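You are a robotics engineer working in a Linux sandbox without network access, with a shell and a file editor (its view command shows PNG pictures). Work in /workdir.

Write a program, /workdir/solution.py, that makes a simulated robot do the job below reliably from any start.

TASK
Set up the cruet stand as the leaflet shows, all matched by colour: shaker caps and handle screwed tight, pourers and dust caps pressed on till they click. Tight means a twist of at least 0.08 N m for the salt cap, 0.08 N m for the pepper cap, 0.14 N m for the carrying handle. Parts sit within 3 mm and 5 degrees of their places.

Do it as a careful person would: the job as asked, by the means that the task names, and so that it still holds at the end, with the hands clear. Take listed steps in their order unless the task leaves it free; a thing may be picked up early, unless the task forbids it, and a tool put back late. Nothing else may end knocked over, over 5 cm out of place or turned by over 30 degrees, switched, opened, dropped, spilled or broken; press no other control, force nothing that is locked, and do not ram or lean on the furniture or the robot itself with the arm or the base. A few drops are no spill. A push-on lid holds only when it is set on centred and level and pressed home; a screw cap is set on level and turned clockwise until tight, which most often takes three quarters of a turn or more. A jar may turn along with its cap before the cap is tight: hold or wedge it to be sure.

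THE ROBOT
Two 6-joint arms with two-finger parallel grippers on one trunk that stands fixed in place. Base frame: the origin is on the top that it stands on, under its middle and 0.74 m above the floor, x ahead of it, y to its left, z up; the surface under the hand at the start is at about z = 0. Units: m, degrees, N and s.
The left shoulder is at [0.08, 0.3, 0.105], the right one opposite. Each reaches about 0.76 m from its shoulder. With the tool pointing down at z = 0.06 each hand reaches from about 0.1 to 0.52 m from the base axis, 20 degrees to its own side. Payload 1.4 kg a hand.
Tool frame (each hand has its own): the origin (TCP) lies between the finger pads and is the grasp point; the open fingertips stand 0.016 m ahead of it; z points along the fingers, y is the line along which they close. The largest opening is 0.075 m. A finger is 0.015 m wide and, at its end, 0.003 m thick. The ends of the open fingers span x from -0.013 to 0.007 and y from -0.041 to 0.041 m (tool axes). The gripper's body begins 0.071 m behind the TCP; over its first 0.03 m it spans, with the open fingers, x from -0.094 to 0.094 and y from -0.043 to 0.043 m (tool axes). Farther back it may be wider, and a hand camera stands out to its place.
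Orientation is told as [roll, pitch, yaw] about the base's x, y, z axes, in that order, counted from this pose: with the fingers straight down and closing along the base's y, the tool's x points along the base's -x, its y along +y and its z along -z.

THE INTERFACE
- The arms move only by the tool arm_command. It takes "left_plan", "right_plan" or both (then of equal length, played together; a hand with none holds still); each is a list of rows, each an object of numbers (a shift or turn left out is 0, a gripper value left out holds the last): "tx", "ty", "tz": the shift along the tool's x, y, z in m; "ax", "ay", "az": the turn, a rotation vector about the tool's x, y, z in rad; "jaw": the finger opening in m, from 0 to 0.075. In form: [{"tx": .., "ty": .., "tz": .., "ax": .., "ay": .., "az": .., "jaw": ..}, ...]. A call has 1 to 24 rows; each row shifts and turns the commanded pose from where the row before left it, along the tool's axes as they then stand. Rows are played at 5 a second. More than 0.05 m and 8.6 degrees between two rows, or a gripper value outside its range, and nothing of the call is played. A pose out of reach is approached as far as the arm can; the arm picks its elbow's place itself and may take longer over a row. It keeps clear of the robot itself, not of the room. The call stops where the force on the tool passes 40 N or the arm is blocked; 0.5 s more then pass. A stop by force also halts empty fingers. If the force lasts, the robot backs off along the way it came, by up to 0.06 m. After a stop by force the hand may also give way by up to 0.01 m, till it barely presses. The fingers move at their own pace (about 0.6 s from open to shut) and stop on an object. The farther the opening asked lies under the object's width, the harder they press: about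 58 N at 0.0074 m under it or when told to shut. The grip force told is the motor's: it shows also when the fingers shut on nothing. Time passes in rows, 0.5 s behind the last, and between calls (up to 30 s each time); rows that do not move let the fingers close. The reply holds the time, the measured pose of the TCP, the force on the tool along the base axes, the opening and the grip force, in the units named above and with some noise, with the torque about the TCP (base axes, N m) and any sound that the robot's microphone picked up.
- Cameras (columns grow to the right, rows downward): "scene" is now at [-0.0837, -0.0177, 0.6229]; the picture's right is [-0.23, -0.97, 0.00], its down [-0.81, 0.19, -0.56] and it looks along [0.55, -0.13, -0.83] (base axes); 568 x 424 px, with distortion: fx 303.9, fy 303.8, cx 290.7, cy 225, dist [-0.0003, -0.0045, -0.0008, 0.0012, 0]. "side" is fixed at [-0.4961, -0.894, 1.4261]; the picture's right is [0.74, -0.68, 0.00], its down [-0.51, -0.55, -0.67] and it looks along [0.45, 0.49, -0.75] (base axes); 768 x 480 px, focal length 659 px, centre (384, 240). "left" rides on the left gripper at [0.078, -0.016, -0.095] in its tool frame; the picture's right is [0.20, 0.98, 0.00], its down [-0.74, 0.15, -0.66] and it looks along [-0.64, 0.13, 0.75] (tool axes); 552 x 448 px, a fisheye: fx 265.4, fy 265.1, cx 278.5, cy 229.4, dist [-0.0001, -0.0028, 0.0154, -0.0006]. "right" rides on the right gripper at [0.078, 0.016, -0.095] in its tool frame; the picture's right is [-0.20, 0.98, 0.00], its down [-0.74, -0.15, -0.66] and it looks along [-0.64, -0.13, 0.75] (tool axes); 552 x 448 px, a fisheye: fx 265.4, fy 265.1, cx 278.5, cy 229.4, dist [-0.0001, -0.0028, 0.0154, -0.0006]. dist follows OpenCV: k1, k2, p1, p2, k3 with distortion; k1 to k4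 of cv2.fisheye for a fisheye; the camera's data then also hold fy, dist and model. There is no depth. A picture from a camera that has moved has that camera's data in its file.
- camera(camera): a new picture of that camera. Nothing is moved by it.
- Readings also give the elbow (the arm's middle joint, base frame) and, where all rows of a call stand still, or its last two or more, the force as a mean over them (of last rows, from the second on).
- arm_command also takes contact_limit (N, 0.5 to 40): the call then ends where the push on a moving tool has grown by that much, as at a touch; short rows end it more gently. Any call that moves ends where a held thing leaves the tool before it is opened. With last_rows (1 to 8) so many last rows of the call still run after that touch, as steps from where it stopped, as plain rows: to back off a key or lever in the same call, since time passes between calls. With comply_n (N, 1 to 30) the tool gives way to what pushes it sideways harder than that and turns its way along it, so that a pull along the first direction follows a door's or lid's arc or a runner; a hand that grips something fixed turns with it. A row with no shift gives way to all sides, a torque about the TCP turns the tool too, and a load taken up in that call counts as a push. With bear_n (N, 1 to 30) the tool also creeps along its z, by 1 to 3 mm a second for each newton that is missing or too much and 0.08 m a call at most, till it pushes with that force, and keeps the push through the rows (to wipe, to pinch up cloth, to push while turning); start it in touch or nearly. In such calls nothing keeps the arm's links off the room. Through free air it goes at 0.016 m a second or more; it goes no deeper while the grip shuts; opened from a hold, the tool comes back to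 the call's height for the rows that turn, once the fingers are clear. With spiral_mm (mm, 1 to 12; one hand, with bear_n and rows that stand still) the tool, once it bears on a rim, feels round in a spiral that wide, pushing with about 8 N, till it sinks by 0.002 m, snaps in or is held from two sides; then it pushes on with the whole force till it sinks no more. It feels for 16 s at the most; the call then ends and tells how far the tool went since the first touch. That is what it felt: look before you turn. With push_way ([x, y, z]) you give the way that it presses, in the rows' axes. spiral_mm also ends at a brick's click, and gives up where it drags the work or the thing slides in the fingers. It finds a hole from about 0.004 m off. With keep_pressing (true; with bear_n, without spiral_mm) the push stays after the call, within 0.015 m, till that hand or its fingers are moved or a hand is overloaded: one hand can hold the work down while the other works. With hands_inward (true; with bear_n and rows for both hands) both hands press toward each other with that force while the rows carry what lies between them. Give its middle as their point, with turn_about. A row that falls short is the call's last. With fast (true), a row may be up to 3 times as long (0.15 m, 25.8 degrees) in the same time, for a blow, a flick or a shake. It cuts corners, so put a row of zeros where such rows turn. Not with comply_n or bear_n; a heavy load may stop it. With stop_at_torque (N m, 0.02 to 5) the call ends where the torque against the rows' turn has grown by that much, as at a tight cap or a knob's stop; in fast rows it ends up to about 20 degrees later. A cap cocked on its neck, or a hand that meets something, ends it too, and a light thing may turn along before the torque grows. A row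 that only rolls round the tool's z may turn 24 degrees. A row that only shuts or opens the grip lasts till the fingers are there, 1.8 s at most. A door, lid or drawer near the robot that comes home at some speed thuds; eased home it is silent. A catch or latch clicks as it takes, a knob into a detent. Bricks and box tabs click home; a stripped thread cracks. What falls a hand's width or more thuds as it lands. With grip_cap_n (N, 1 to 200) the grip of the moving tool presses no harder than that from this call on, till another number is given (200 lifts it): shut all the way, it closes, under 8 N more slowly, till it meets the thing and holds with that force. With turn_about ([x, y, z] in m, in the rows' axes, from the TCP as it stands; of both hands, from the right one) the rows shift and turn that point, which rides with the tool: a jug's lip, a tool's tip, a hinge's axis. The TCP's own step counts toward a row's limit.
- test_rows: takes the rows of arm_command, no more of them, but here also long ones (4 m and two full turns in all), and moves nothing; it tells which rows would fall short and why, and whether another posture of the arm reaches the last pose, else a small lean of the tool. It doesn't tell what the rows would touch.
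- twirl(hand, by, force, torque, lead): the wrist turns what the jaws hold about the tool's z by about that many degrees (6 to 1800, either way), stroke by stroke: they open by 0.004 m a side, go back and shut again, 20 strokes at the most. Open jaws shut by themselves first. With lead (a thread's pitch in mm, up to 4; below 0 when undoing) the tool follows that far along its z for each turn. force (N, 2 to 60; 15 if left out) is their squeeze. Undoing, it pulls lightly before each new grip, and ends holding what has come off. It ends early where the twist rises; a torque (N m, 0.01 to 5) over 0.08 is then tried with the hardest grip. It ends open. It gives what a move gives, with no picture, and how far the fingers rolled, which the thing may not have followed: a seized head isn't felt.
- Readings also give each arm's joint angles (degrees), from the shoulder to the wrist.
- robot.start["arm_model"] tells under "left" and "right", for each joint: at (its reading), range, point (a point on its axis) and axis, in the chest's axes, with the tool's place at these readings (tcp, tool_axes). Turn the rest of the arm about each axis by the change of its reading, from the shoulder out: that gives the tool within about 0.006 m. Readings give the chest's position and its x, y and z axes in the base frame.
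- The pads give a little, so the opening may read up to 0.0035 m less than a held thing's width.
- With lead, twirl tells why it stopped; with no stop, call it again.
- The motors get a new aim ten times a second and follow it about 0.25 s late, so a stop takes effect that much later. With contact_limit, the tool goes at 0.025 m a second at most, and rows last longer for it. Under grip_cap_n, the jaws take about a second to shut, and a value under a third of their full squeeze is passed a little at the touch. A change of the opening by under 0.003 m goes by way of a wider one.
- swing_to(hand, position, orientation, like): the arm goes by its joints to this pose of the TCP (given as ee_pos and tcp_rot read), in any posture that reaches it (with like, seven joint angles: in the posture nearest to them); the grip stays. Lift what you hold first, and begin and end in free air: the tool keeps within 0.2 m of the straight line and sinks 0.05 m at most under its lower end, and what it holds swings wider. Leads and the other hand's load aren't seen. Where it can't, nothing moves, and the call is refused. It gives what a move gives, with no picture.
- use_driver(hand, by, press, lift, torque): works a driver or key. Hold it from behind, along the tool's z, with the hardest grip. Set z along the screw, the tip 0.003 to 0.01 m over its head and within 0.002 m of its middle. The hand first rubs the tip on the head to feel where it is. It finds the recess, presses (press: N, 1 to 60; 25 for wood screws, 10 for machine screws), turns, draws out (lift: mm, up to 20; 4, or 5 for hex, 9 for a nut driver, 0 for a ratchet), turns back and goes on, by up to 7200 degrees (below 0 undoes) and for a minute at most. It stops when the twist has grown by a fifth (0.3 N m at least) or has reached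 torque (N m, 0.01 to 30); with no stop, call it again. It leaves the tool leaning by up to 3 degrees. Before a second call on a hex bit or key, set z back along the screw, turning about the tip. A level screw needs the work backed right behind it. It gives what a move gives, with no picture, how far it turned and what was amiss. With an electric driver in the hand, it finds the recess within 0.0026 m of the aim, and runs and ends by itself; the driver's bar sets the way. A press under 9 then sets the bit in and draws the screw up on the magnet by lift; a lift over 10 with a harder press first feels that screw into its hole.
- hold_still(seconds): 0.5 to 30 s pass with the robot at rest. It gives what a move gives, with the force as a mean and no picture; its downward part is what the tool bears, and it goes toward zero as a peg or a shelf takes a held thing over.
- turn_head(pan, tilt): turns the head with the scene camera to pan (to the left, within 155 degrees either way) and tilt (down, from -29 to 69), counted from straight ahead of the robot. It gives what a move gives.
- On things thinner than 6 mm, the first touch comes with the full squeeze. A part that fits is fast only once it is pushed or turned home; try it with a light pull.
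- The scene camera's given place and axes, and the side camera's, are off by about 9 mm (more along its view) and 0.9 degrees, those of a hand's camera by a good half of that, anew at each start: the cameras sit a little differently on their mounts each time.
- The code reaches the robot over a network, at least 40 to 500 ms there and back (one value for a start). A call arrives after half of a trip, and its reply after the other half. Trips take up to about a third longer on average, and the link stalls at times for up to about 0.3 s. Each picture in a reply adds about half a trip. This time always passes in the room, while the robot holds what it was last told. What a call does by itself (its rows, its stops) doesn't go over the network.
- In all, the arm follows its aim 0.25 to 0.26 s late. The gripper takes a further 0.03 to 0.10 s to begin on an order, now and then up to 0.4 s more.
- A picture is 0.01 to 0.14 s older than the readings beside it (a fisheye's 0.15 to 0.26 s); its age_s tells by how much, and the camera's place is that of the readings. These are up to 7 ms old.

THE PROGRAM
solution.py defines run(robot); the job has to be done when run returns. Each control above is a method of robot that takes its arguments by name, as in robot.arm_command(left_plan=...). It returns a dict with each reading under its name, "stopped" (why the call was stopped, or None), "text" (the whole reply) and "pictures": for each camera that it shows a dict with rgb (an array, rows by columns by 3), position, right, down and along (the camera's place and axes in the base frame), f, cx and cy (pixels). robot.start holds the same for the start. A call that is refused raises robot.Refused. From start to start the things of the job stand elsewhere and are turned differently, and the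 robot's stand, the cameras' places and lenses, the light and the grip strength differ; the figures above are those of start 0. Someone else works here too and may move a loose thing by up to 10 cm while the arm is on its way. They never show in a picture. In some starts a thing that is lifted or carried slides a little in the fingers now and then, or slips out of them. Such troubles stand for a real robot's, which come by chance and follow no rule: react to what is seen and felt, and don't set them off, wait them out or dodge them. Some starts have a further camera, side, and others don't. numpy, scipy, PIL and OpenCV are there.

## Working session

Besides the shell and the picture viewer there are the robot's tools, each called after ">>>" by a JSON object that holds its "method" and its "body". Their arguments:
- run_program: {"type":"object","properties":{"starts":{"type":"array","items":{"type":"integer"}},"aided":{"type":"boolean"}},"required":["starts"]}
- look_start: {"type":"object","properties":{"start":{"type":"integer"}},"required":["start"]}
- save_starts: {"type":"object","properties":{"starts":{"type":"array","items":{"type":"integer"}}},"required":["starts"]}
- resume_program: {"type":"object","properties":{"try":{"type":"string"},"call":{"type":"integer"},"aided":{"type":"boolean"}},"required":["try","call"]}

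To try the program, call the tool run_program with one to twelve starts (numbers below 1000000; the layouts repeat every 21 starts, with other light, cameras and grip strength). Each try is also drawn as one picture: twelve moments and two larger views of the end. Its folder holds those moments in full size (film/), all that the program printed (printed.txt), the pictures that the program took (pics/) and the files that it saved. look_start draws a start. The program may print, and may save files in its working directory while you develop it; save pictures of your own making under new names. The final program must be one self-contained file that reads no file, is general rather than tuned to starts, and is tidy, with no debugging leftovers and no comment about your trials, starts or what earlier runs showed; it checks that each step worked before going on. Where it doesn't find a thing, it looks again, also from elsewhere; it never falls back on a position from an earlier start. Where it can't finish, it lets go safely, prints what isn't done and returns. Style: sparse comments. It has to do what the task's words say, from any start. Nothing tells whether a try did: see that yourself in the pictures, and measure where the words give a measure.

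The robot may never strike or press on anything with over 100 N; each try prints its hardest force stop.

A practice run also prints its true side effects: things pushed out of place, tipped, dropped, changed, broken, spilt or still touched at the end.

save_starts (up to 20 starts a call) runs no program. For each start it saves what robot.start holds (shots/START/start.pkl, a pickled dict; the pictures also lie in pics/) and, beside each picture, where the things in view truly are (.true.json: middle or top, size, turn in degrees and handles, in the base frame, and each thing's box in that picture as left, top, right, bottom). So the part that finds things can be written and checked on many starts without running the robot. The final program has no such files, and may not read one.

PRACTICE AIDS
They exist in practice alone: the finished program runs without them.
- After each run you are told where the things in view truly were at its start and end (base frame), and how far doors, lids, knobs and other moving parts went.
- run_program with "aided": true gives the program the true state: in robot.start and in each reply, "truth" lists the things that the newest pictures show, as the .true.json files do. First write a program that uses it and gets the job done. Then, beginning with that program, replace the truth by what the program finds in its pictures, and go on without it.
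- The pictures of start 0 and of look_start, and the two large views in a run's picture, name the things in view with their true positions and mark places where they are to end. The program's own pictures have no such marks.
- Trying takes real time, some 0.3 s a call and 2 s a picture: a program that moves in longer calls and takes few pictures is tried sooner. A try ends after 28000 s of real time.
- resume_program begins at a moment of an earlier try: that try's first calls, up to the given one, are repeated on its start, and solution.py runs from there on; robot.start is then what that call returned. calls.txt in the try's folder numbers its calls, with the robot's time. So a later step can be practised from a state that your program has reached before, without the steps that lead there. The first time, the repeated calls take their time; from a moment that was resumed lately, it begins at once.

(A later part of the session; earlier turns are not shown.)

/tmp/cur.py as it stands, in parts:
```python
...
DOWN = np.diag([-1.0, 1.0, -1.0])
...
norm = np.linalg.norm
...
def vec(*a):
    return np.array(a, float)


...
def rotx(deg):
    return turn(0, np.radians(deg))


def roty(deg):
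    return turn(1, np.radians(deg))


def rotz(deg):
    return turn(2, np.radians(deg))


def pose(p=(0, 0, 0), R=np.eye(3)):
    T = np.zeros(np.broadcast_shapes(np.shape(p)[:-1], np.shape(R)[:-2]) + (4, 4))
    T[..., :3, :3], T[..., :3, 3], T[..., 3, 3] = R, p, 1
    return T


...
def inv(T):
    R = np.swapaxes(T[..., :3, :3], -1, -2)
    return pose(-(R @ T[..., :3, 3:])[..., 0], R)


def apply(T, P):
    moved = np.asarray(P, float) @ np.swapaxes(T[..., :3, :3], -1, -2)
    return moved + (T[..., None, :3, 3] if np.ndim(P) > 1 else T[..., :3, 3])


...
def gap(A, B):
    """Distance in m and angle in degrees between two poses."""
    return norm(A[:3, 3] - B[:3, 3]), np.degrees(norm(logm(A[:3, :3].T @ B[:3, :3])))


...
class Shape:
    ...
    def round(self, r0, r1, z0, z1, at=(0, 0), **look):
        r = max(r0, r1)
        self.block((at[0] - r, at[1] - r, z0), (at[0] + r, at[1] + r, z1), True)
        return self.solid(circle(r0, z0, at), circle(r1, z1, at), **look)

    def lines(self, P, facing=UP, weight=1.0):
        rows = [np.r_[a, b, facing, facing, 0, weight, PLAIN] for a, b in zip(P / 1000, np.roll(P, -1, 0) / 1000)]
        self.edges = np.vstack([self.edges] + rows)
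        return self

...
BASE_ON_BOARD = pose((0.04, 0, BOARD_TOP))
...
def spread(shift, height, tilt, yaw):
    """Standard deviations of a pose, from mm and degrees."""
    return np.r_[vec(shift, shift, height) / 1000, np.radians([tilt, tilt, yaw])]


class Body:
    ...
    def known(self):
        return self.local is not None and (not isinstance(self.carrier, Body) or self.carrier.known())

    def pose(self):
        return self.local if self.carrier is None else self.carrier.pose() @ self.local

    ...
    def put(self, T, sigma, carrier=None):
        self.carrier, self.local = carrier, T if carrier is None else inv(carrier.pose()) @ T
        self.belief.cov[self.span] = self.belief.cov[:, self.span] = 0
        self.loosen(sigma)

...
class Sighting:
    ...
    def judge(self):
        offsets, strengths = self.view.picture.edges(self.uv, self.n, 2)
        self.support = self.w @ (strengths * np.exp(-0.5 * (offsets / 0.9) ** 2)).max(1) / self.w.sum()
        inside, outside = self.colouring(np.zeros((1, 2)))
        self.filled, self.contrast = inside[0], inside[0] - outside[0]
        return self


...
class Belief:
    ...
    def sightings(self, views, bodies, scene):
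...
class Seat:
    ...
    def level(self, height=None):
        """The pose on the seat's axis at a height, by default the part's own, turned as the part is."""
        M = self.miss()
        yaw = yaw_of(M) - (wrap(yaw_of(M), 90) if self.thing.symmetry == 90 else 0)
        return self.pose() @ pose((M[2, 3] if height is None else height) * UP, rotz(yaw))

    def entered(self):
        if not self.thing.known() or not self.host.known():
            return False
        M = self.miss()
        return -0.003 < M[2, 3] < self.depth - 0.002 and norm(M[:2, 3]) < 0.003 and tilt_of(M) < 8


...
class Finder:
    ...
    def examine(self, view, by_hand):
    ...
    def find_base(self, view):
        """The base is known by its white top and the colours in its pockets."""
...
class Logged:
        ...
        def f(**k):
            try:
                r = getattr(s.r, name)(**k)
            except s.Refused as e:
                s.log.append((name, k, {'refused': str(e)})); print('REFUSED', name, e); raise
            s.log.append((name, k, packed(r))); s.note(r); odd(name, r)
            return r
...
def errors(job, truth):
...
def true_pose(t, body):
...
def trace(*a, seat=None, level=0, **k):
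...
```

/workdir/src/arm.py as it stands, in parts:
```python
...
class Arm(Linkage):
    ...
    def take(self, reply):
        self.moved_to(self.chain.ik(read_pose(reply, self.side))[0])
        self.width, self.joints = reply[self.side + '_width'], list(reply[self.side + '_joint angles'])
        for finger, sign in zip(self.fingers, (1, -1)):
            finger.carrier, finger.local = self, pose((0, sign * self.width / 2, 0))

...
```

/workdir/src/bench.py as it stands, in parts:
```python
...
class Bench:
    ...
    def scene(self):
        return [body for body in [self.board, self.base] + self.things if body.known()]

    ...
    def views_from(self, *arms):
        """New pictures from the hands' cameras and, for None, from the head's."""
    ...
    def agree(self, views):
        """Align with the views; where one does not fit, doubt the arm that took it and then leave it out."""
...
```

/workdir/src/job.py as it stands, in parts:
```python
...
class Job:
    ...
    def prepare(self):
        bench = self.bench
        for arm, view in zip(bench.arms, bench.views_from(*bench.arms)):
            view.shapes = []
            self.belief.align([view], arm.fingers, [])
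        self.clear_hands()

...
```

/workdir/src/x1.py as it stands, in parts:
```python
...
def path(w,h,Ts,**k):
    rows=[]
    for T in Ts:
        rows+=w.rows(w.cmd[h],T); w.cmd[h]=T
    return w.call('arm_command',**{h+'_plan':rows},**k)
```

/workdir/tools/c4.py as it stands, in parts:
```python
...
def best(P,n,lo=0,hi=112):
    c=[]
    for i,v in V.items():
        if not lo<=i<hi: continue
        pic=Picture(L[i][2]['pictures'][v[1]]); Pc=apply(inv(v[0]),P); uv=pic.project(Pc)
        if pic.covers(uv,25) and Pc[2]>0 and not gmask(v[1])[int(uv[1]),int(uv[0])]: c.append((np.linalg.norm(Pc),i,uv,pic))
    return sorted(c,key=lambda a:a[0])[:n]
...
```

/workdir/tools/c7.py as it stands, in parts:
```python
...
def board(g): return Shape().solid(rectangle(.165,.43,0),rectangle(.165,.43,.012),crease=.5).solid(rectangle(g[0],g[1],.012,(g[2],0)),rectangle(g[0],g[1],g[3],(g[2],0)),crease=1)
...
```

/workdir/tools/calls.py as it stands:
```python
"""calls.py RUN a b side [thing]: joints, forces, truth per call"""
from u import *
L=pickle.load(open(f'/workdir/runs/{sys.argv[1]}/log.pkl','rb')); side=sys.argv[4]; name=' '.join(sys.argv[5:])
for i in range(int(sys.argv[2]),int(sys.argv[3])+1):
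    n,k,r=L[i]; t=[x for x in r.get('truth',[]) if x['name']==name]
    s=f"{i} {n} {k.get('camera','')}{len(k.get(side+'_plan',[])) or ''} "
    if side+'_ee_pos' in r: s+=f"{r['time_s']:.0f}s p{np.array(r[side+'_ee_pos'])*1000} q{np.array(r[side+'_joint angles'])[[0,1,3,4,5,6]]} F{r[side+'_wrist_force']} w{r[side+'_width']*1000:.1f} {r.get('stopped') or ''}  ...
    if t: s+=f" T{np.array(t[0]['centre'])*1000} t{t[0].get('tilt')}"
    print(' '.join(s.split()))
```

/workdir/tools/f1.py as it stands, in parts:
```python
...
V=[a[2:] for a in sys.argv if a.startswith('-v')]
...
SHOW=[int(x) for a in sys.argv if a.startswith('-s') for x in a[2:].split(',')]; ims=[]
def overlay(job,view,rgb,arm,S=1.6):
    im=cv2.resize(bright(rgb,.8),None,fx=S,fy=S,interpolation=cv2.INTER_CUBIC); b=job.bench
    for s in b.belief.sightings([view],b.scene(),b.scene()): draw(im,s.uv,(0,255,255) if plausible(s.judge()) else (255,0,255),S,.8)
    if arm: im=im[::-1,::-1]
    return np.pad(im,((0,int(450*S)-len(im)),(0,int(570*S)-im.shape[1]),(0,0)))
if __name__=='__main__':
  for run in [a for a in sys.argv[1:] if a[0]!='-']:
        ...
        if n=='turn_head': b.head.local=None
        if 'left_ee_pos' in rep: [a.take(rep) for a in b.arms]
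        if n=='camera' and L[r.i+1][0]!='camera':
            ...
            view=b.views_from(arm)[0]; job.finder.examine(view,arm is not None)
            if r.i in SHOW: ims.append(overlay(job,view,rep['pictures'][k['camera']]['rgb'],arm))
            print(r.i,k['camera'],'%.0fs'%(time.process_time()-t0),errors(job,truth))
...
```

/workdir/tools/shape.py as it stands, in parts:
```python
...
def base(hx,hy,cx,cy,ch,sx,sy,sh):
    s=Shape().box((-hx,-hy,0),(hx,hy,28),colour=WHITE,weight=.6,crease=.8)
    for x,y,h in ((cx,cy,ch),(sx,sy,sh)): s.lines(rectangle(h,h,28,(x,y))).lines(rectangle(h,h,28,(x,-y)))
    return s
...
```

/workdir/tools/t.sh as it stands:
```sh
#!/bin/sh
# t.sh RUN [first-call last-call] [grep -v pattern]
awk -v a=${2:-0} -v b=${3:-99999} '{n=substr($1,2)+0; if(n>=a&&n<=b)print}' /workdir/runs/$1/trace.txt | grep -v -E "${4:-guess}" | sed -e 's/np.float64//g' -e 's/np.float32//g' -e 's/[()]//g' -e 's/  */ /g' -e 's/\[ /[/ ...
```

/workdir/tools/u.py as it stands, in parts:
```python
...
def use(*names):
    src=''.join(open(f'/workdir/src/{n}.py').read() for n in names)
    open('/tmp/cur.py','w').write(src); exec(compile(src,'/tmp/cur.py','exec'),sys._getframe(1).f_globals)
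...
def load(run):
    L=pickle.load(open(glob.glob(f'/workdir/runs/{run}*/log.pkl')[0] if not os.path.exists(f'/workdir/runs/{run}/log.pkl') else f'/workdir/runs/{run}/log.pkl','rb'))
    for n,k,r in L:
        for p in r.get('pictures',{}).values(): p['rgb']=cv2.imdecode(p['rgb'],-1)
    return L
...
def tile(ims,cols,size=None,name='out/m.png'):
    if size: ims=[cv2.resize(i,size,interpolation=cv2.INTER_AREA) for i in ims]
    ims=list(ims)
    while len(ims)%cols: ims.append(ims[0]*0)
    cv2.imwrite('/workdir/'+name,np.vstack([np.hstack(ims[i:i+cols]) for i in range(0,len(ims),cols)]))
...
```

```bash
cd /workdir
cat > tools/dd.py <<'E'
"""dd.py RUN...: where each dropped thing came to rest (base frame) and what followed"""
from u import *
import re
for run in sys.argv[1:]:
    L=pickle.load(open(f'/workdir/runs/{run}/log.pkl','rb')); lines=open(f'/workdir/runs/{run}/trace.txt').read().split('\n'); print('==',run)
    for j,l in enumerate(lines):
        m=re.match(r'\[(\d+) \d+s\] DROP (.*?) \[',l)
        if not m: continue
        i,name=int(m[1]),m[2]; T={}
        e=next((int(x[1:].split()[0]) for x in lines[j:] if 'examined' in x),i)
        for n,k,r in L[:e+1]:
            for t in r.get('truth',[]): T[t['name']]=t
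        t=T[name]; end=next((x for x in lines[j:] if 'DONE' in x or 'GIVEN' in x),'[0 ?')
        print(f"  {i}-{end[1:].split()[0]} {name}: {((np.array(t['centre'])-[*T['cruet base']['centre'][:2],0])*1000).round()} t{t['tilt']} y{t['yaw']}",'GIVEN' in end and 'FAIL' or '')
E
cd tools; python3 dd.py 019_start{63,64,67,68,72,74,79,80}
```

```text
== 019_start63
  231-287 salt cap: [-95. 113.  20.] t0 y-166.0 
  304-450 oil cruet: [ 81. 146.  71.] t0 y69.0 
  468-801 oil pourer: [-5. 86. 67.] t0 y-114.0 
  817-902 oil dust cap: [ 0. 87. 51.] t0 y147.0 
  918-1286 carrying handle: [-21. -21.  53.] t82 y142.0 FAIL
== 019_start64
  37-691 salt shaker: [-33. 207.  47.] t0 y-163.0 FAIL
  712-2378 oil cruet: [ 70. 185.  71.] t0 y119.0 FAIL
  2410-2871 carrying handle: [ -20. -300.   28.] t86 y-102.0 
== 019_start67
  36-98 pepper shaker: [ -48. -260.   47.] t0 y107.0 
  132-185 pepper cap: [-108. -121.   20.] t0 y-170.0 
  202-267 vinegar cruet: [ -64. -208.   71.] t0 y79.0 
  284-334 vinegar pourer: [  61. -213.   39.] t0 y-153.0 
  351-994 vinegar dust cap: [ -38. -243.   20.] t90 y-141.0 
  1009-1061 carrying handle: [-110. -549.    6.] t93 y179.0 
== 019_start68
  49-125 pepper shaker: [ -51. -135.   47.] t0 y94.0 
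  140-200 pepper cap: [-127. -181.   20.] t0 y-67.0 
  215-284 vinegar cruet: [ -34. -198.   35.] t90 y11.0 
  299-351 vinegar pourer: [   2. -174.   39.] t0 y-163.0 
  365-417 vinegar dust cap: [ -52. -240.   23.] t0 y114.0 
  431-489 carrying handle: [-145. -315.  113.] t0 y-39.0 
== 019_start72
  40-289 pepper shaker: [-149.  -78.   31.] t90 y58.0 FAIL
  532-592 vinegar cruet: [   6. -169.   71.] t0 y-61.0 
  608-796 vinegar pourer: [-128. -108.   25.] t90 y-45.0 FAIL
  835-929 carrying handle: [-110. -239.   19.] t92 y-44.0 
== 019_start74
  65-119 pepper shaker: [-122. -124.   47.] t0 y-1.0 
  133-189 pepper cap: [-134. -119.   20.] t0 y-17.0 
  205-281 vinegar cruet: [ -10. -160.   71.] t0 y128.0 
  297-355 vinegar pourer: [-153. -331.   25.] t91 y-102.0 FAIL
  374-512 carrying handle: [-146. -338.   16.] t90 y-108.0 
== 019_start79
  39-109 pepper shaker: [ -71. -170.   31.] t90 y-87.0 
  125-581 pepper cap: [-95. -86.  20.] t180 y166.0 
  597-669 vinegar cruet: [  -1. -207.   35.] t90 y35.0 
  683-737 vinegar pourer: [  35. -137.   39.] t0 y81.0 
  749-802 vinegar dust cap: [ -15. -229.   23.] t0 y-99.0 
  817-894 carrying handle: [ -42. -120.  113.] t0 y-156.0 
== 019_start80
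  37-103 pepper shaker: [ -30. -153.   47.] t0 y-70.0 
  147-201 pepper cap: [-187. -170.   20.] t0 y-169.0 
  218-249 vinegar cruet: [ 36. -58.  81.] t0 y-180.0 
  262-327 vinegar pourer: [ -21. -182.   25.] t90 y-80.0 
  344-426 vinegar dust cap: [-122. -251.   23.] t0 y136.0 
  466-636 carrying handle: [  76. -118.   45.] t93 y91.0 FAIL
```

```bash
cd /workdir; sh tools/t.sh 019_start64 0 175 "guess|try|handle \[|sees|hold ch|reach miss|width" | cut -c1-150 | head -60
```

```text
env {'OPENBLAS_NUM_THREADS': '1', 'OMP_NUM_THREADS': '1'}
[10 12s] base 0.88 
[10 12s] examined oct:2 vct:2 ssr:2 psr:1 opr:1 vpr:2 scp:1 pcp:1 odcp:1 vdcp:2 che:2 cpu6
[12 21s] examined oct*2 vct*3 ssr*2 psr*2 opr*2 vpr:1 scp*2 pcp:1 odcp:3 vdcp:2 che:2 cpu11
[14 30s] examined oct*2 vct*3 ssr*1 psr*2 opr*2 vpr:1 scp*1 pcp:1 odcp:2 vdcp:2 che:2 cpu12
[17 38s] examined oct*1 vct*1 ssr*1 psr*2 opr*2 vpr*2 scp*1 pcp:1 odcp:2 vdcp:2 che:2 cpu13
[19 42s] examined oct*1 vct*2 ssr*1 psr*2 opr*2 vpr*2 scp*1 pcp:2 odcp:2 vdcp:2 che*3 cpu16
[19 42s] visit pepper cap [267.4 -231.8 19.7] 
[21 48s] examined oct*1 vct*2 ssr*1 psr*2 opr*2 vpr*2 scp*1 pcp*2 odcp:2 vdcp*4 che*3 cpu18
[21 48s] visit oil dust cap [305.4 317.8 21.6] 
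[24 57s] examined oct*1 vct*2 ssr*1 psr*2 opr*2 vpr*2 scp*1 pcp*2 odcp*2 vdcp*4 che*3 cpu19
[25 59s] == salt shaker 
[25 59s] pick left 20 34.0 
[37 74s] DROP salt shaker [394.9 215 82.7] 
[40 79s] TROUBLE the salt shaker has slipped out of the fingers 
[48 89s] base 0.88 
[48 89s] examined oct*17 vct*19 ssr:15 psr*19 opr*16 vpr*20 scp*16 pcp*19 odcp*15 vdcp*20 che*20 cpu22
[48 89s] visit salt shaker [391.8 217.3 45.4] 
[51 95s] examined oct*19 vct*20 ssr*17 psr*20 opr*17 vpr*20 scp*17 pcp*20 odcp*17 vdcp*21 che*21 cpu23
[52 98s] == salt shaker 
[52 98s] pick left 10 34.0 
[80 139s] in 8 | est [-0.2 -0.7 18.8] t0.3 y-0.2 true [0 17 18] t2 y-91
[83 142s] down | est [-0.7 -0.6 18.9] t1.5 y0.3 true [-1 18 18] t0 y-91
[89 153s] in 8 | est [-0.2 -0.4 18.9] t0.6 y0.0 true [0 18 18] t2 y-91
[92 156s] down | est [-0.6 0.2 18.6] t1.5 y0.5 true [-1 18 18] t0 y-91
[100 169s] in 8 | est [-0.5 -2.2 19.5] t0.3 y-0.4 true [0 16 18] t1 y-92
[103 172s] down | est [-0.7 -1.3 18.8] t1.5 y-0.1 true [-1 16 18] t0 y-92
[125 211s] in 8 | est [-0.4 0.8 19] t0.2 y-0.2 true [-1 18 18] t1 y-92
[128 214s] down | est [-1.2 0.8 18.5] t0.9 y0.1 true [-1 18 18] t1 y-92
[136 228s] in 8 | est [-0.9 0.7 19.2] t0.4 y-0.2 true [-1 17 18] t1 y-93
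[139 231s] down | est [-0.9 0.9 18.5] t0.7 y-0.1 true [-1 17 18] t1 y-93
[150 250s] in 8 | est [-0.4 0.1 18.8] t0.6 y-0.2 true [-1 16 18] t1 y-93
[153 253s] down | est [-1.3 0.2 18.3] t0.8 y0.1 true [-1 17 18] t0 y-93
[163 272s] in 8 | est [0.6 -0.7 19.1] t0.3 y-0.1 true [1 16 18] t1 y-93
[166 274s] down | est [0.1 -0.2 18.4] t1.6 y0.1 true [0 17 18] t1 y-93
```

```bash
cd /workdir; sh tools/t.sh 019_start63 25 215 "guess|try|handle \[|sees|hold ch|reach miss|base 0" | sed -E 's/ (oct|vct|psr|opr|vpr|scp|pcp|odcp|vdcp|che)[*:][0-9]+\b//g' | cut -c1-110 | awk '!/examined/ || !(c++ % 5)' | head -40; python3 tools/calls.py 019_start63 36 48 left salt shaker | cut -c1-170
```

```text
[30 60s] width 37.7 38.0 
[33 66s] TEXT stopped in row 7 left hand: the held thing left the tool; the commanded pose is now the measured
[33 66s] TROUBLE the salt shaker has slipped out of the fingers 
[41 77s] examined ssr:2 cpu21
[41 77s] visit salt shaker [335.1 153.8 30.6] 
[44 83s] visit salt shaker [337.7 151.3 27.2] 
[46 88s] visit salt shaker [336.8 154.6 28.1] 
[49 97s] == salt shaker 
[49 97s] TROUBLE the salt shaker or its seat has not been found 
[53 105s] visit salt shaker [335.3 151.8 29.9] 
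[55 110s] examined ssr:7 cpu28
[55 110s] visit salt shaker [339.4 148 24.2] 
[57 116s] visit salt shaker [335.1 152.3 29.2] 
[69 145s] examined ssr:146/t-88 cpu33
[70 147s] == salt shaker 
[70 147s] TROUBLE the salt shaker or its seat has not been found 
[83 170s] examined ssr:-- cpu38
[93 193s] visit salt shaker [333.5 151.7 30.7] 
[98 206s] examined ssr:-- cpu45
[113 244s] examined ssr:2 cpu52
[113 244s] visit salt shaker [334.1 155.8 28.9] 
[120 261s] == salt shaker 
[120 261s] TROUBLE the salt shaker or its seat has not been found 
[124 269s] visit salt shaker [334.2 155.1 30] 
[126 274s] visit salt shaker [335.5 153.5 28.3] 
[128 279s] examined ssr:3 cpu58
[128 279s] visit salt shaker [335.4 156.5 28.7] 
[131 288s] == salt shaker 
[131 288s] TROUBLE the salt shaker or its seat has not been found 
[135 296s] visit salt shaker [334.1 154.5 29.9] 
[137 301s] visit salt shaker [336.1 154.5 27.9] 
[140 309s] visit salt shaker [332.8 154.4 28.7] 
[142 316s] examined ssr:-- cpu65
[159 352s] examined ssr*4 cpu71
[160 354s] == salt shaker 
[160 354s] pick left -40 28.0 
[170 374s] width 37.7 38.0 
[181 395s] pick left 20 34.0 
[192 412s] width 37.7 38.0 
[208 440s] in 8 | est [0.2 0.6 15.8] t0.4 y-89.4 true [0 -0 16] t2 y-179
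36 arm_command 1 69s p[366.3 114.8 142.3] q[ 32.8 20.1 76.1 74.7 88.2 -20. ] F[0.1, -0.1, 1.3] w52.3 T[328. 157. 31.] t90
37 arm_command 6 71s p[360.4 120.2 182.4] q[ 32.6 20.2 66.6 84.1 88.2 -20.3] F[-7.4, 3.6, -5.6] w52.3 T[328. 157. 31.] t90
38 arm_command 6 72s p[363.8 117.6 282. ] q[ 32.6 12.6 54.2 85.6 88.2 -20.2] F[0.1, 1.7, -4.9] w52.3 T[328. 157. 31.] t90
39 arm_command 14 76s p[228.8 368.5 292.4] q[-19.8 -32.9 92.5 79.4 91.9 -2.2] F[1.9, -0.4, 4.9] w52.3 T[328. 157. 31.] t90
40 turn_head 77s p[229.2 368.1 291.9] q[-19.7 -32.9 92.7 79.2 91.9 -1.8] F[0.4, 0.2, 4.3] w52.3 T[328. 157. 31.] t90
41 camera scene T[328. 157. 31.] t90
42 arm_command 1 80s p[229.3 367.9 291.9] q[-19.7 -33.2 92.9 79. 91.9 -1.7] F[1.4, 1.7, 5.2] w74.9 T[328. 157. 31.] t90
43 arm_command 11 83s p[317.6 215.2 106.8] q[ 7.6 4.5 105.2 65.7 72.5 -0.3] F[-0.8, 1.3, 1.9] w74.9 T[328. 157. 31.] t90
44 camera left T[328. 157. 31.] t90
45 arm_command 14 88s p[330.8 117.9 89.1] q[ 32.7 20.7 87.6 80.8 102.4 90.8] F[-6.9, 5.6, -2.8] w74.9 T[328. 157. 31.] t90
46 camera left T[328. 157. 31.] t90
47 arm_command 19 94s p[344. 222.9 88.7] q[-12.8 26.1 103.6 84. 51.2 81.5] F[2.0, -1.1, 2.2] w74.9 T[328. 157. 31.] t90
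48 camera left T[328. 157. 31.] t90
```

```bash
cd /workdir/tools; ./e <<'E'
sub('find',"""        if not bench.views:
            self.find_base(view)
        if not self.base.known():
            return
        seen = bench.agree([view]) or [s.judge() for s in belief.sightings([view], bench.scene(), bench.scene())]
""","""        if not self.base.known() and not self.find_base(view):
            return
        seen = bench.agree([view]) or [s.judge() for s in belief.sightings([view], bench.scene(), bench.scene())]
        if not bench.views:
            self.find_base(view)
""")
sub('find',"""        if best[1] is None or known and np.all(np.less(gap(known[0], best[1]), (0.008, 4))):
            return
        if not known:
            bench.board.put(best[1] @ inv(BASE_ON_BOARD), spread(10, 0.5, 0.05, 2))
        base.put(best[1], spread(3, 0.2, 0.05, 1), bench.board)
""","""        if best[1] is None or known and np.all(np.less(gap(known[0], best[1]), (0.008, 4))):
            return False
        if not known:
            bench.board.put(best[1] @ inv(BASE_ON_BOARD), spread(10, 0.5, 0.05, 2))
        base.put(best[1], spread(3, 0.2, 0.05, 1), bench.board)
        return True
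""")
E
cat > f7.py <<'E'
"""search for a dropped thing on logged views: f7.py [-vFILTER] [-sIDX,..] RUN:call:name[:views] ..."""
from f1 import *
import f1
def case(run,at,name,count=4):
    L=load(run); truth={}
    for n,k,r in L[:at+12]:
        for t in r.get('truth',[]): truth[t['name']]=t
    class Rp:
        start=L[0][2]; i=0
        def camera(s,camera): return L[s.i][2] if s.i else L[1+(camera=='right')][2]
    r=Rp(); job=Job(r); b=job.bench; job.clear_hands=lambda:None; job.prepare(); f=job.finder
    def feed(a,z,count=99,show=False):
        for r.i in range(a,z):
            n,k,rep=L[r.i]
            if n=='turn_head': b.head.local=None
            if 'left_ee_pos' in rep: [x.take(rep) for x in b.arms]
            if n=='camera' and count:
                count-=1; arm={'left':b.arms[0],'right':b.arms[1]}.get(k['camera']); view=b.views_from(arm)[0]
                if show:
                    f.examine(view,arm is not None)
                    if r.i in SHOW: ims.append(overlay(job,view,rep['pictures'][k['camera']]['rgb'],arm))
                    out.append(f"{r.i}{k['camera'][0]} "+errors(job,truth).split()[f.things.index(thing)][len(name.split())+1:]+f"({thing.fit:.2f})")
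                else: b.agree([view])
    cache=f'/tmp/f7_{run}.pkl'
    if not os.path.exists(cache):
        V0=list(V); V.clear(); first=next(i for i,x in enumerate(L) if x[0]=='turn_head'); out=[]; thing=f.things[0]; feed(3,first+1); feed(first,24,5,True); V.extend(V0)
        pickle.dump((b.belief.cov,[a.errors for a in b.arms],[a.camera.local for a in b.arms],b.board.local,b.base.local),open(cache,'wb'))
    b.belief.cov,E,C,b.board.local,b.base.local=pickle.load(open(cache,'rb')); b.base.carrier=b.board
    for a,e,c in zip(b.arms,E,C): a.errors=e; a.camera.local=c; a.cached=None
    G=b.base.pose()@inv(true_pose(truth['cruet base'],b.base)); f.sure=set(); b.views=[]; out=[]
    for s in job.seats:
        t=s.thing; t.local=None
        if t.name==name: thing=t; t.fit=0; t.tried=[0]; continue
        T=G@true_pose(truth[t.name],t); t.put(T,spread(2,.5,.5,3),b.board); t.fit=.8; f.sure.add(t)
        if s.entered(): t.put(s.level(),spread(.5,1,.4,3),s.host)
    first=next(i for i in range(at,len(L)) if L[i][0]=='turn_head')
    for n,k,rep in L[:first]:
        if 'left_ee_pos' in rep: last=rep
    [x.take(last) for x in b.arms]
    end=next((i for i in range(first+1,len(L)) if L[i][0]=='turn_head' and L[i+1][0]!='camera'),len(L))
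    t0=time.process_time(); feed(first,end,count,True); t=truth[name]
    print(run[-2:],at,name,f"t{t['tilt']}:",' '.join(out),'%.0fs'%(time.process_time()-t0),flush=True)
if __name__=='__main__':
    for a in sys.argv[1:]:
        if a[0]!='-':
            a=a.split(':'); case(a[0] if '_' in a[0] else '019_start'+a[0],int(a[1]),a[2].replace('_',' '),*map(int,a[3:]))
    if ims: tile(ims,2)
E
python3 f7.py "-vtry salt shaker" -s41,44,46,48 63:33:salt_shaker 2>&1 | sed 's/np.float64//g' | cut -c1-130
```

```text
      try salt shaker [368.  17.  55.] t1 0.31 [0.34]
      try salt shaker [332. 155.  31.] t88 0.64 [0.8]
      try salt shaker [329. 136.  47.] t0 0.41 [0.43]
      try salt shaker [ 69. 233.  35.] t0 0.03 [0.13]
      try salt shaker [  63. -231.   35.] t0 0.26 [0.38]
      try salt shaker [ 216. -233.   47.] t0 0.08 [0.09]
      try salt shaker [  64. -238.   19.] t90 -0.20 []
      try salt shaker [336. 153.  29.] t86 0.46 [0.67 0.54]
      try salt shaker [372.  16.  57.] t0 0.01 [ 0.16 -0.1 ]
      try salt shaker [ 393. -261.   47.] t0 -0.04 [-0.21  0.13]
      try salt shaker [225. 159.  47.] t0 -0.05 [-0.14  0.14]
      try salt shaker [323. 168.  47.] t0 0.23 [0.28 0.19]
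      try salt shaker [ 396. -284.   30.] t91 -0.10 [-0.07  0.19]
      try salt shaker [505. 151.  47.] t0 -0.12 [-0.18 -0.08]
      try salt shaker [226. 166.  51.] t30 -0.20 [-0.19  0.12]
      try salt shaker [337. 152.  30.] t88 0.46 [0.79 0.53 0.47]
      try salt shaker [370.  14.  52.] t4 -0.04 [ 0.26 -0.18 -0.11]
      try salt shaker [337. 153.  30.] t88 0.46 [0.8  0.54 0.47]
      try salt shaker [344. 107.  46.] t0 -0.02 [-0.23  0.08  0.07]
      try salt shaker [339. 127.  46.] t0 0.11 [0.16 0.07 0.1 ]
      try salt shaker [336. 153.  30.] t88 0.44 [0.79 0.5  0.46 0.57]
      try salt shaker [370.  14.  52.] t4 -0.04 [ 0.28 -0.18 -0.13]
      try salt shaker [344. 147.  46.] t0 0.13 [0.2  0.09 0.07 0.16]
      try salt shaker [337. 153.  29.] t88 0.34 [0.78 0.23 0.42 0.49]
      try salt shaker [229. 165.  46.] t0 0.05 [ 0.28  0.03  0.08 -0.21]
63 33 salt shaker t90: 41s :1(0.64) 44l :3(0.46) 46l :4(0.46) 48l :2(0.44) 4s
```

View /workdir/out/m.png

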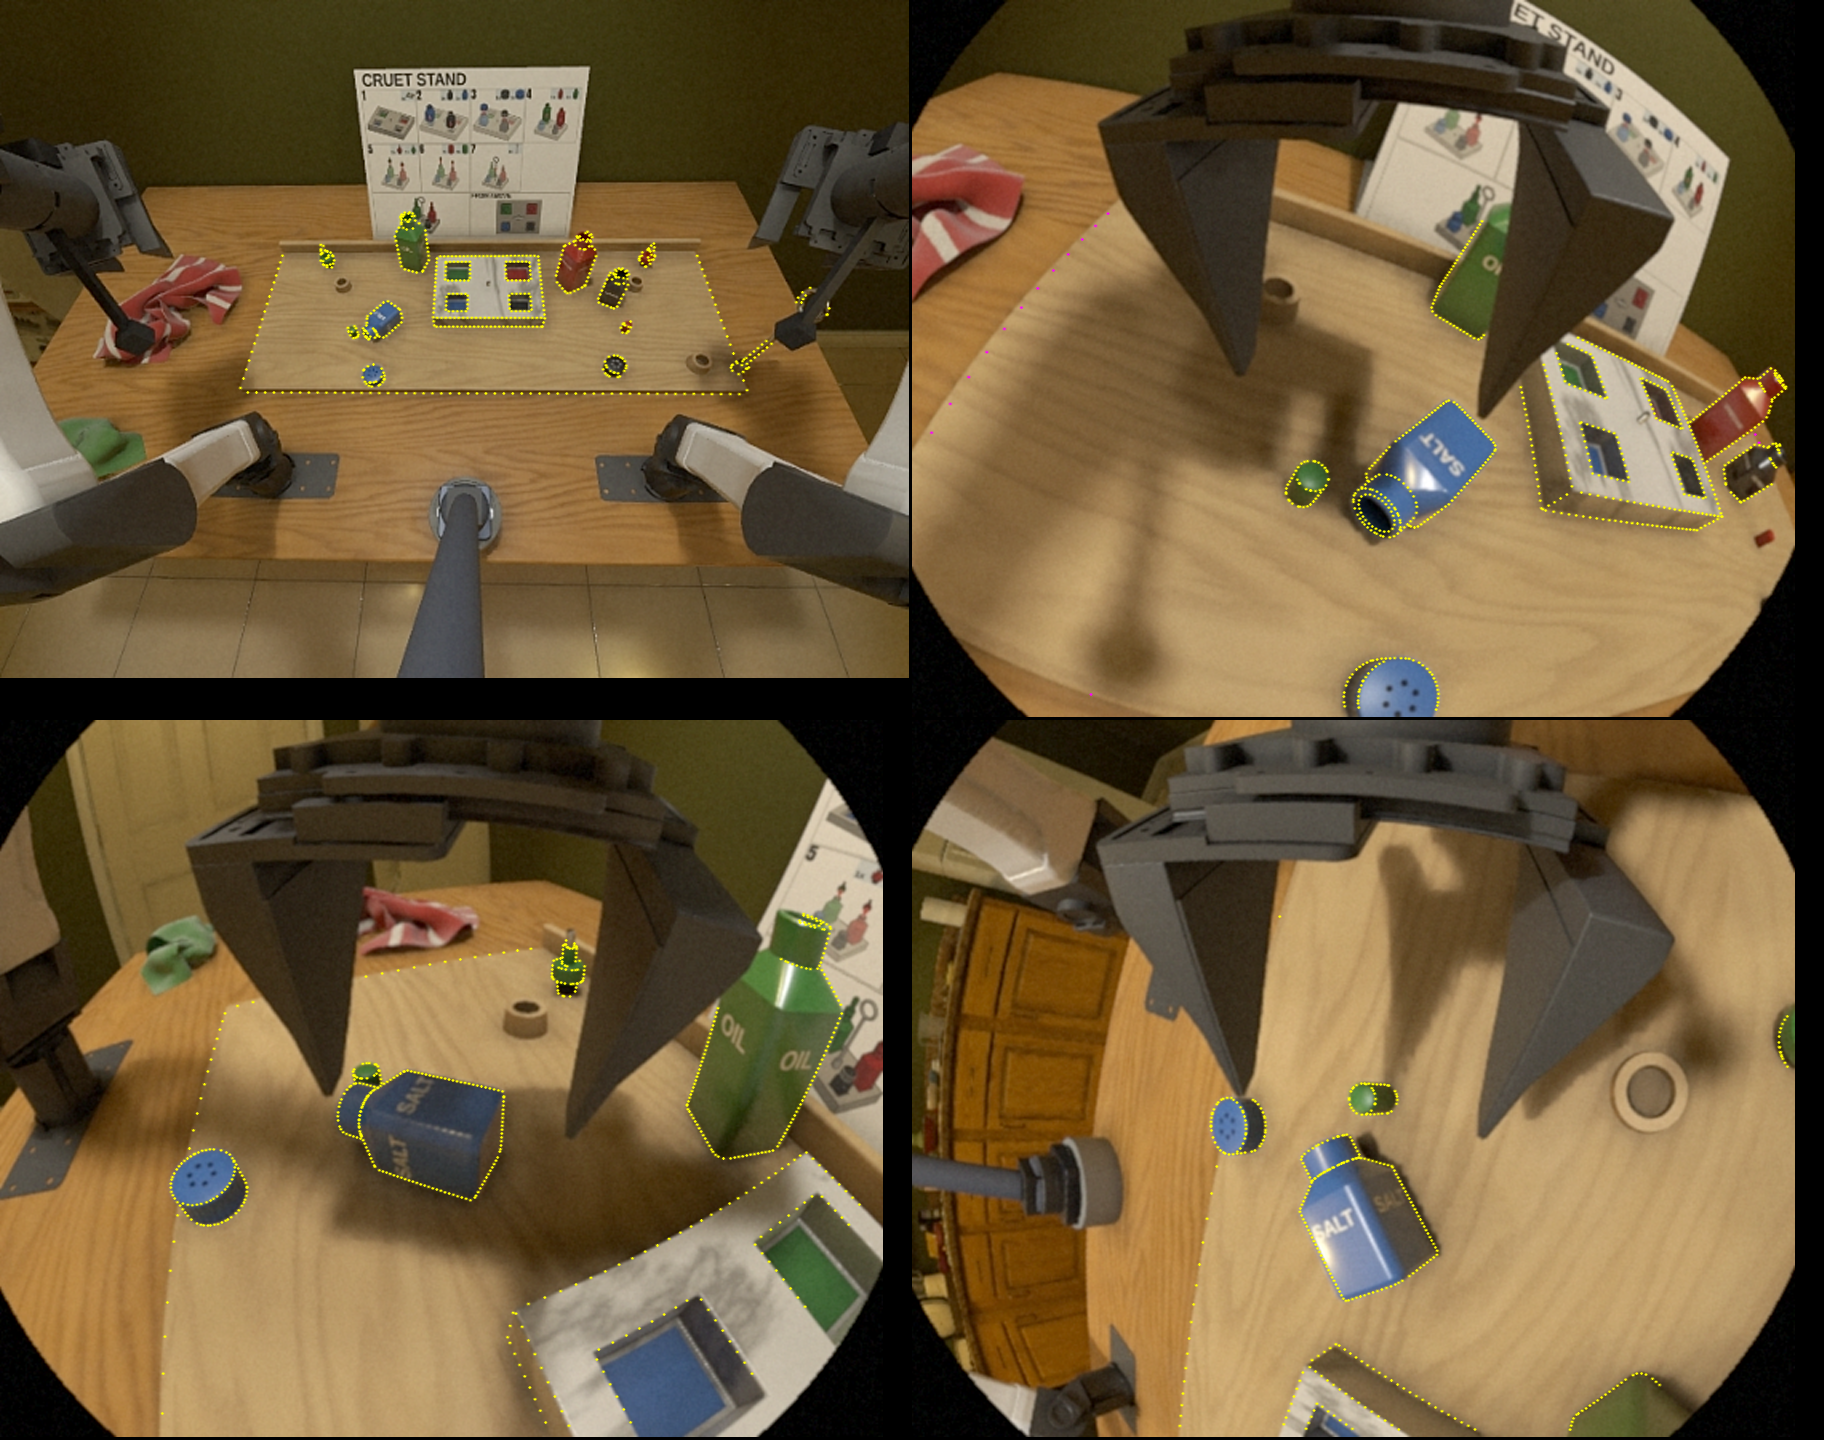

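```bash
cd /workdir/tools; sed -i 's/def overlay(job,view,rgb,arm,S=1.6)/def overlay(job,view,rgb,arm,S=1.0)/; s/if ims: tile(ims,2)/if ims: tile(ims,3)/' f1.py f7.py; cat > f7.sh <<'E'
(python3 f7.py "$@" 63:33:salt_shaker 63:231:salt_cap 63:304:oil_cruet 63:468:oil_pourer 63:817:oil_dust_cap 63:918:carrying_handle:7 64:2410:carrying_handle 67:351:vinegar_dust_cap 67:1009:carrying_handle 68:215:vinegar_cruet > /tmp/a.txt 2>&1 &
python3 f7.py "$@" 72:40:pepper_shaker 72:608:vinegar_pourer 72:835:carrying_handle 74:297:vinegar_pourer 74:374:carrying_handle 79:39:pepper_shaker 79:125:pepper_cap 80:218:vinegar_cruet 80:262:vinegar_pourer 80:466:carrying_handle:8 > /tmp/b.txt 2>&1; wait); cat /tmp/a.txt /tmp/b.txt
E
time sh f7.sh
```

```text
63 33 salt shaker t90: 41s :1(0.64) 44l :4(0.45) 46l :4(0.46) 48l :2(0.45) 4s
63 231 salt cap t0: 241s :0(0.74) 244l :0(0.59) 246l :1(0.52) 249l :0(0.52) 4s
63 304 oil cruet t0: 314s :1(0.78) 317l :1(0.63) 319l :3(0.63) 322r :3(0.63) 3s
63 468 oil pourer t0: 479s :22/t102(0.53) 482l :1(0.50) 484l :0(0.50) 486l :0(0.51) 4s
63 817 oil dust cap t0: 828s :1(0.76) 831l :2(0.51) 833l :1(0.49) 836l *1(0.56) 4s
63 918 carrying handle t82: 929s :100/t-78(0.40) 932r :100/t-80(0.35) 934r :--(0.32) 936r :--(0.32) 940l :--(0.32) 943r :--(0.32) 946l :--(0.32) 6s
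64 2410 carrying handle t86: 2422s :11/t7(0.50) 2425r :23/t12(0.52) 2427r :30/t14(0.52) 2s
67 351 vinegar dust cap t90: 361s :2/t-90(0.79) 364r *4(0.71) 2s
67 1009 carrying handle t93: 1019s :18(0.50) 1022r *5(0.44) 2s
68 215 vinegar cruet t90: 225s :2(0.69) 228r *1(0.66) 2s
72 40 pepper shaker t90: 51s :2(0.59) 54r *6(0.53) 56r :1(0.44) 58r :--(0.42) 4s
72 608 vinegar pourer t90: 618s :15/t-90(0.61) 621r :2(0.51) 2s
72 835 carrying handle t92: 845s :288/t-90(0.42) 847l :--(0.32) 851r :16(0.38) 853r *4(0.56) 5s
74 297 vinegar pourer t91: 307s :4(0.65) 310r *3(0.66) 2s
74 374 carrying handle t90: 385s :11(0.39) 388r :14(0.52) 391r :13(0.51) 4s
79 39 pepper shaker t90: 50s :4(0.71) 53r *3(0.55) 2s
79 125 pepper cap t180: 135s :12/t-102(0.66) 138r *84/t-180(0.68) 2s
80 218 vinegar cruet t0: 228s :27(0.64) 231l *4(0.62) 2s
80 262 vinegar pourer t90: 272s :15/t-90(0.60) 275r *2(0.59) 2s
80 466 carrying handle t93: 477s :470(0.34) 479s :--(0.32) 481s :27/t11(0.43) 483l :31/t12(0.33) 485l :581(0.33) 490r :630(0.37) 6s
real	1m46.505s
user	3m19.532s
sys	0m3.725s
```

```bash
cd /workdir; cat > tools/slides.py <<'E'
"""slides.py RUN...: true slides of held things (change of thing centre in the tool frame between calls)"""
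from u import *
use('geo')
for run in sys.argv[1:]:
    L=pickle.load(open(run+'/log.pkl','rb')); prev={}; out=[]
    drops=[int(l[1:].split()[0]) for l in open(run+'/trace.txt') if 'DROP' in l]
    for i,(n,k,r) in enumerate(L):
        if 'left_ee_pos' not in r or 'truth' not in r: continue
        for side in('left','right'):
            ro,pi,ya=r[side+'_tcp_rot']; T=pose(r[side+'_ee_pos'],rotz(ya)@roty(pi)@rotx(ro)@DOWN); p=prev.get(side); prev[side]=None
            if r[side+'_gripper_force']<8 and not p: continue
            ts=[t for t in r['truth'] if 'board' not in t['name'] and 'base' not in t['name'] and 'centre' in t]
            if p: ts=[t for t in ts if t['name']==p[0]]
            if not ts: continue
            t=min(ts,key=lambda t:norm(np.array(t['centre'])-apply(T,vec(0,0,.012)))); c=apply(inv(T),np.array(t['centre']))
            jaw=any('jaw' in x for x in k.get(side+'_plan',[]))
            if p and not jaw and norm(c-p[1])>.006 and not any(0<=i-d<4 for d in drops) and len(k.get(side+'_plan',[]))!=99: out.append(f"{i}{side[0]} {t['name']} {((c-p[1])*1000).round()} w{r[side+'_width']*1000:.0f}")
            if r[side+'_gripper_force']>=8 and r[side+'_width']>.003 and norm(c)<.1: prev[side]=(t['name'],c)
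    print(run[-11:],'; '.join(o for o in out if 'handle' not in o and ' cap' not in o or 'w0' in o)[:330], '| others',len(out))
E
cd tools; python3 slides.py ../runs/017_start{23,25,26,28,31,34,37,38} ../runs/018* ../runs/019* ../runs/014_start{3,4,6} 2>&1 | tr -s ' '
```

```text
017_start23 55l salt shaker [12. 0. -4.] w38; 411l oil cruet [-5. 7. 3.] w46; 500l oil pourer [ 3. 10. -1.] w25 | others 31
017_start25 | others 19
017_start26 41l salt shaker [-5. 4. 2.] w38 | others 4
017_start28 426l oil cruet [-3. 6. 1.] w46; 495r vinegar cruet [-5. -6. 1.] w46; 539l oil pourer [-1. 8. -1.] w25; 604r vinegar pourer [ 1. -9. -1.] w25 | others 41
017_start31 77r pepper shaker [-8. -7. 1.] w38; 479r vinegar cruet [-2. -8. 2.] w46; 577r vinegar pourer [ 1. -11. -1.] w25 | others 66
017_start34 164r pepper shaker [-6. -7. 0.] w38; 576r vinegar cruet [-3. -7. 0.] w46; 676r vinegar pourer [ -1. -13. -1.] w25 | others 40
017_start37 119r pepper shaker [1. 8. 1.] w38; 432l oil cruet [-7. 6. 1.] w46; 524l oil pourer [ 4. 5. -2.] w25 | others 41
017_start38 114l pepper shaker [-10. -3. 1.] w38; 563l oil pourer [-2. 7. -1.] w25; 602r vinegar pourer [ 8. -5. -1.] w25 | others 24
018_start44 33l salt shaker [14. -4. -2.] w38; 438l oil cruet [12. 16. 56.] w26; 441l oil cruet [ 16. -17. -8.] w25; 444l oil cruet [-36. 19. 9.] w25; 446l oil cruet [-25. 1. -5.] w25; 498l oil cruet [15. 20. -4.] w46; 499l oil cruet [-6. 11. 1.] w46; 587l oil pourer [ 3. 10. -1.] w25 | others 40
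018_start45 569r vinegar pourer [-0. -8. -0.] w25 | others 19
018_start48 | others 16
018_start55 75r pepper shaker [-7. -6. -0.] w38; 500r vinegar cruet [-3. -8. -1.] w46; 604r vinegar pourer [ 0. -13. -3.] w25 | others 39
019_start63 33l salt shaker [74. -4. 89.] w0 | others 1
019_start64 446l salt shaker [-3. 5. 1.] w38; 1462l oil cruet [4. 0. 6.] w46; 1975l oil cruet [ 0. -6. -0.] w46; 2444r carrying handle [-0. 5. 39.] w0 | others 4
019_start67 197r vinegar cruet [ 4. 1. 26.] w46 | others 6
019_start68 | others 0
019_start72 | others 0
019_start74 98l pepper shaker [-4. -5. -1.] w38 | others 2
019_start79 66r pepper shaker [1. 7. 1.] w38; 87r pepper shaker [ 7. -3. 0.] w38; 88r pepper shaker [ -2. -10. 0.] w38; 624r vinegar cruet [ 7. -2. 1.] w46; 712r vinegar pourer [ 0. 6. -2.] w25 | others 12
019_start80 69l pepper shaker [-8. -3. 1.] w38; 294l vinegar pourer [ 4. 5. -3.] w25 | others 5
/014_start3 | others 0
/014_start4 | others 0
/014_start6 | others 0
```

```bash
cd /workdir; F="guess|try|handle \[|sees|hold ch|reach miss|base 0|in 8|TEXT snap|=="; S='s/ (oct|vct|ssr|psr|opr|vpr|scp|pcp|odcp|vdcp|che)[*:][0-9]\b//g'; sh tools/t.sh 019_start79 125 581 "$F" | sed -E "$S" | awk '!/down/ || !(c++ % 9)' | cut -c1-110 | head -40; echo; sh tools/t.sh 019_start74 297 355 "$F" | sed -E "$S" | cut -c1-110 | head -16; echo; sh tools/t.sh 019_start74 374 512 "$F" | sed -E "$S" | cut -c1-110 | grep -v visit | head -32
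```

```text
[125 272s] DROP pepper cap [299.8 -102.7 124.9] 
[128 278s] TROUBLE the pepper cap has slipped out of the fingers 
[135 290s] examined pcp:12/t-101 cpu40
[135 290s] visit pepper cap [260.3 -116.8 28.5] 
[138 299s] examined/t-180 cpu41
[139 302s] pick right 10 6.0 
[148 317s] width 34.0 35.0 
[171 358s] down | est [0.6 -0.5 13.6] t0.5 y-157.8 true [0 0 13] t180 y26
[281 580s] TROUBLE the pepper cap does not go in 
[287 593s] TEXT right hand out of reach, approached as far as the arm can: row 2 row 2: the arm would meet the
[294 602s] TEXT left hand out of reach, approached as far as the arm can: row 3 row 3: the arm would meet the 
[300 615s] examined/t-180 cpu73
[300 615s] visit pepper cap [201.1 -66.7 18.4] 
[303 623s] examined/t-180 cpu74
[304 626s] pick left 20 8.0 
[316 650s] width 34.0 35.0 
[344 702s] down | est [-0.1 -0.4 14.8] t1.5 y-80.4 true [0 0 13] t178 y91
[481 986s] TROUBLE the pepper cap does not go in 
[499 1023s] examined/t-179 cpu110
[499 1023s] visit pepper cap [198.3 -61.8 19] 
[501 1029s] examined cpu111
[502 1032s] pick right -135 8.0 
[512 1056s] width 34.0 35.0 
[523 1080s] pick right 75 8.0 
[531 1098s] TROUBLE the pepper cap is not seen where it should be 
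[538 1112s] examined/t-7 cpu122
[538 1112s] visit pepper cap [340.8 -429.4 28] 
[542 1120s] examined cpu124
[543 1124s] pick right 75 8.0 
[554 1145s] width 34.0 35.0 
[574 1183s] down | est [0.6 0.1 9] t2.4 y-90.8 true [1 -1 7] t2 y-101
[575 1189s] turn 30 lag 0.2 M 0.1 w 34.0 | est [0.1 -0 8] t0.0 y-90.8 true [1 0 8] t1 y-130
[581 1195s] released | est [-0.4 -0 8.1] t1.9 y-89.4 true [0 0 8] t0 y-130
[581 1195s] DONE | est [-0.4 -0 8.1] t1.9 y-89.4 true [0 0 8] t0 y-130
[581 1195s] pick right 20 55.0 

[297 566s] DROP vinegar pourer [422.7 -45.7 170.9] 
[300 572s] TROUBLE the vinegar pourer has slipped out of the fingers 
[307 583s] examined che*10 cpu82
[307 583s] visit vinegar pourer [262.7 -312.7 20.1] 
[310 588s] examined cpu83
[311 591s] TROUBLE the vinegar pourer cannot be grasped where it lies 
[316 604s] examined cpu89
[316 604s] visit vinegar pourer [261.2 -311.4 21.9] 
[318 609s] examined cpu91
[319 611s] TROUBLE the vinegar pourer cannot be grasped where it lies 
[323 623s] examined cpu98
[323 623s] visit vinegar pourer [261.2 -311 21.9] 
[325 628s] examined cpu99
[326 631s] TROUBLE the vinegar pourer cannot be grasped where it lies 
[330 643s] examined cpu106
[330 643s] visit vinegar pourer [261.3 -311 21.9] 

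[377 763s] TROUBLE the carrying handle has slipped out of the fingers 
[385 774s] examined che:18 cpu151
[386 779s] no viewpoint right 1 
[386 779s] no viewpoint right 1.2 
[388 783s] examined che:12 cpu153
[391 792s] examined cpu154
[392 795s] pick right 80 100.0 
[410 823s] POOR VIEW 0 0.41 
[410 823s] TROUBLE the fingers do not come to rest round the carrying handle 
[418 835s] examined cpu158
[419 839s] no viewpoint right 1 
[421 842s] examined cpu159
[422 845s] TROUBLE the carrying handle cannot be grasped where it lies 
[425 858s] examined cpu169
[425 858s] no viewpoint right 1 
[427 864s] examined cpu171
[428 867s] TROUBLE the carrying handle cannot be grasped where it lies 
[431 881s] examined cpu182
[431 881s] no viewpoint right 1 
[433 887s] examined cpu183
[434 890s] TROUBLE the carrying handle cannot be grasped where it lies 
[437 904s] examined cpu194
[437 904s] no viewpoint right 1 
[440 913s] examined cpu195
[441 916s] pick right 70 50.0 
[450 931s] width 6.5 7.8 
[453 934s] TROUBLE the carrying handle cannot be set down as it is held 
[468 960s] examined cpu203
[471 968s] examined cpu204
[472 971s] pick right 70 50.0 
[481 986s] width 7.0 7.8 
[506 1028s] down | est [-0 0.2 4.4] t0.1 y82.8 true [0 0 4] t0 y-13
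```

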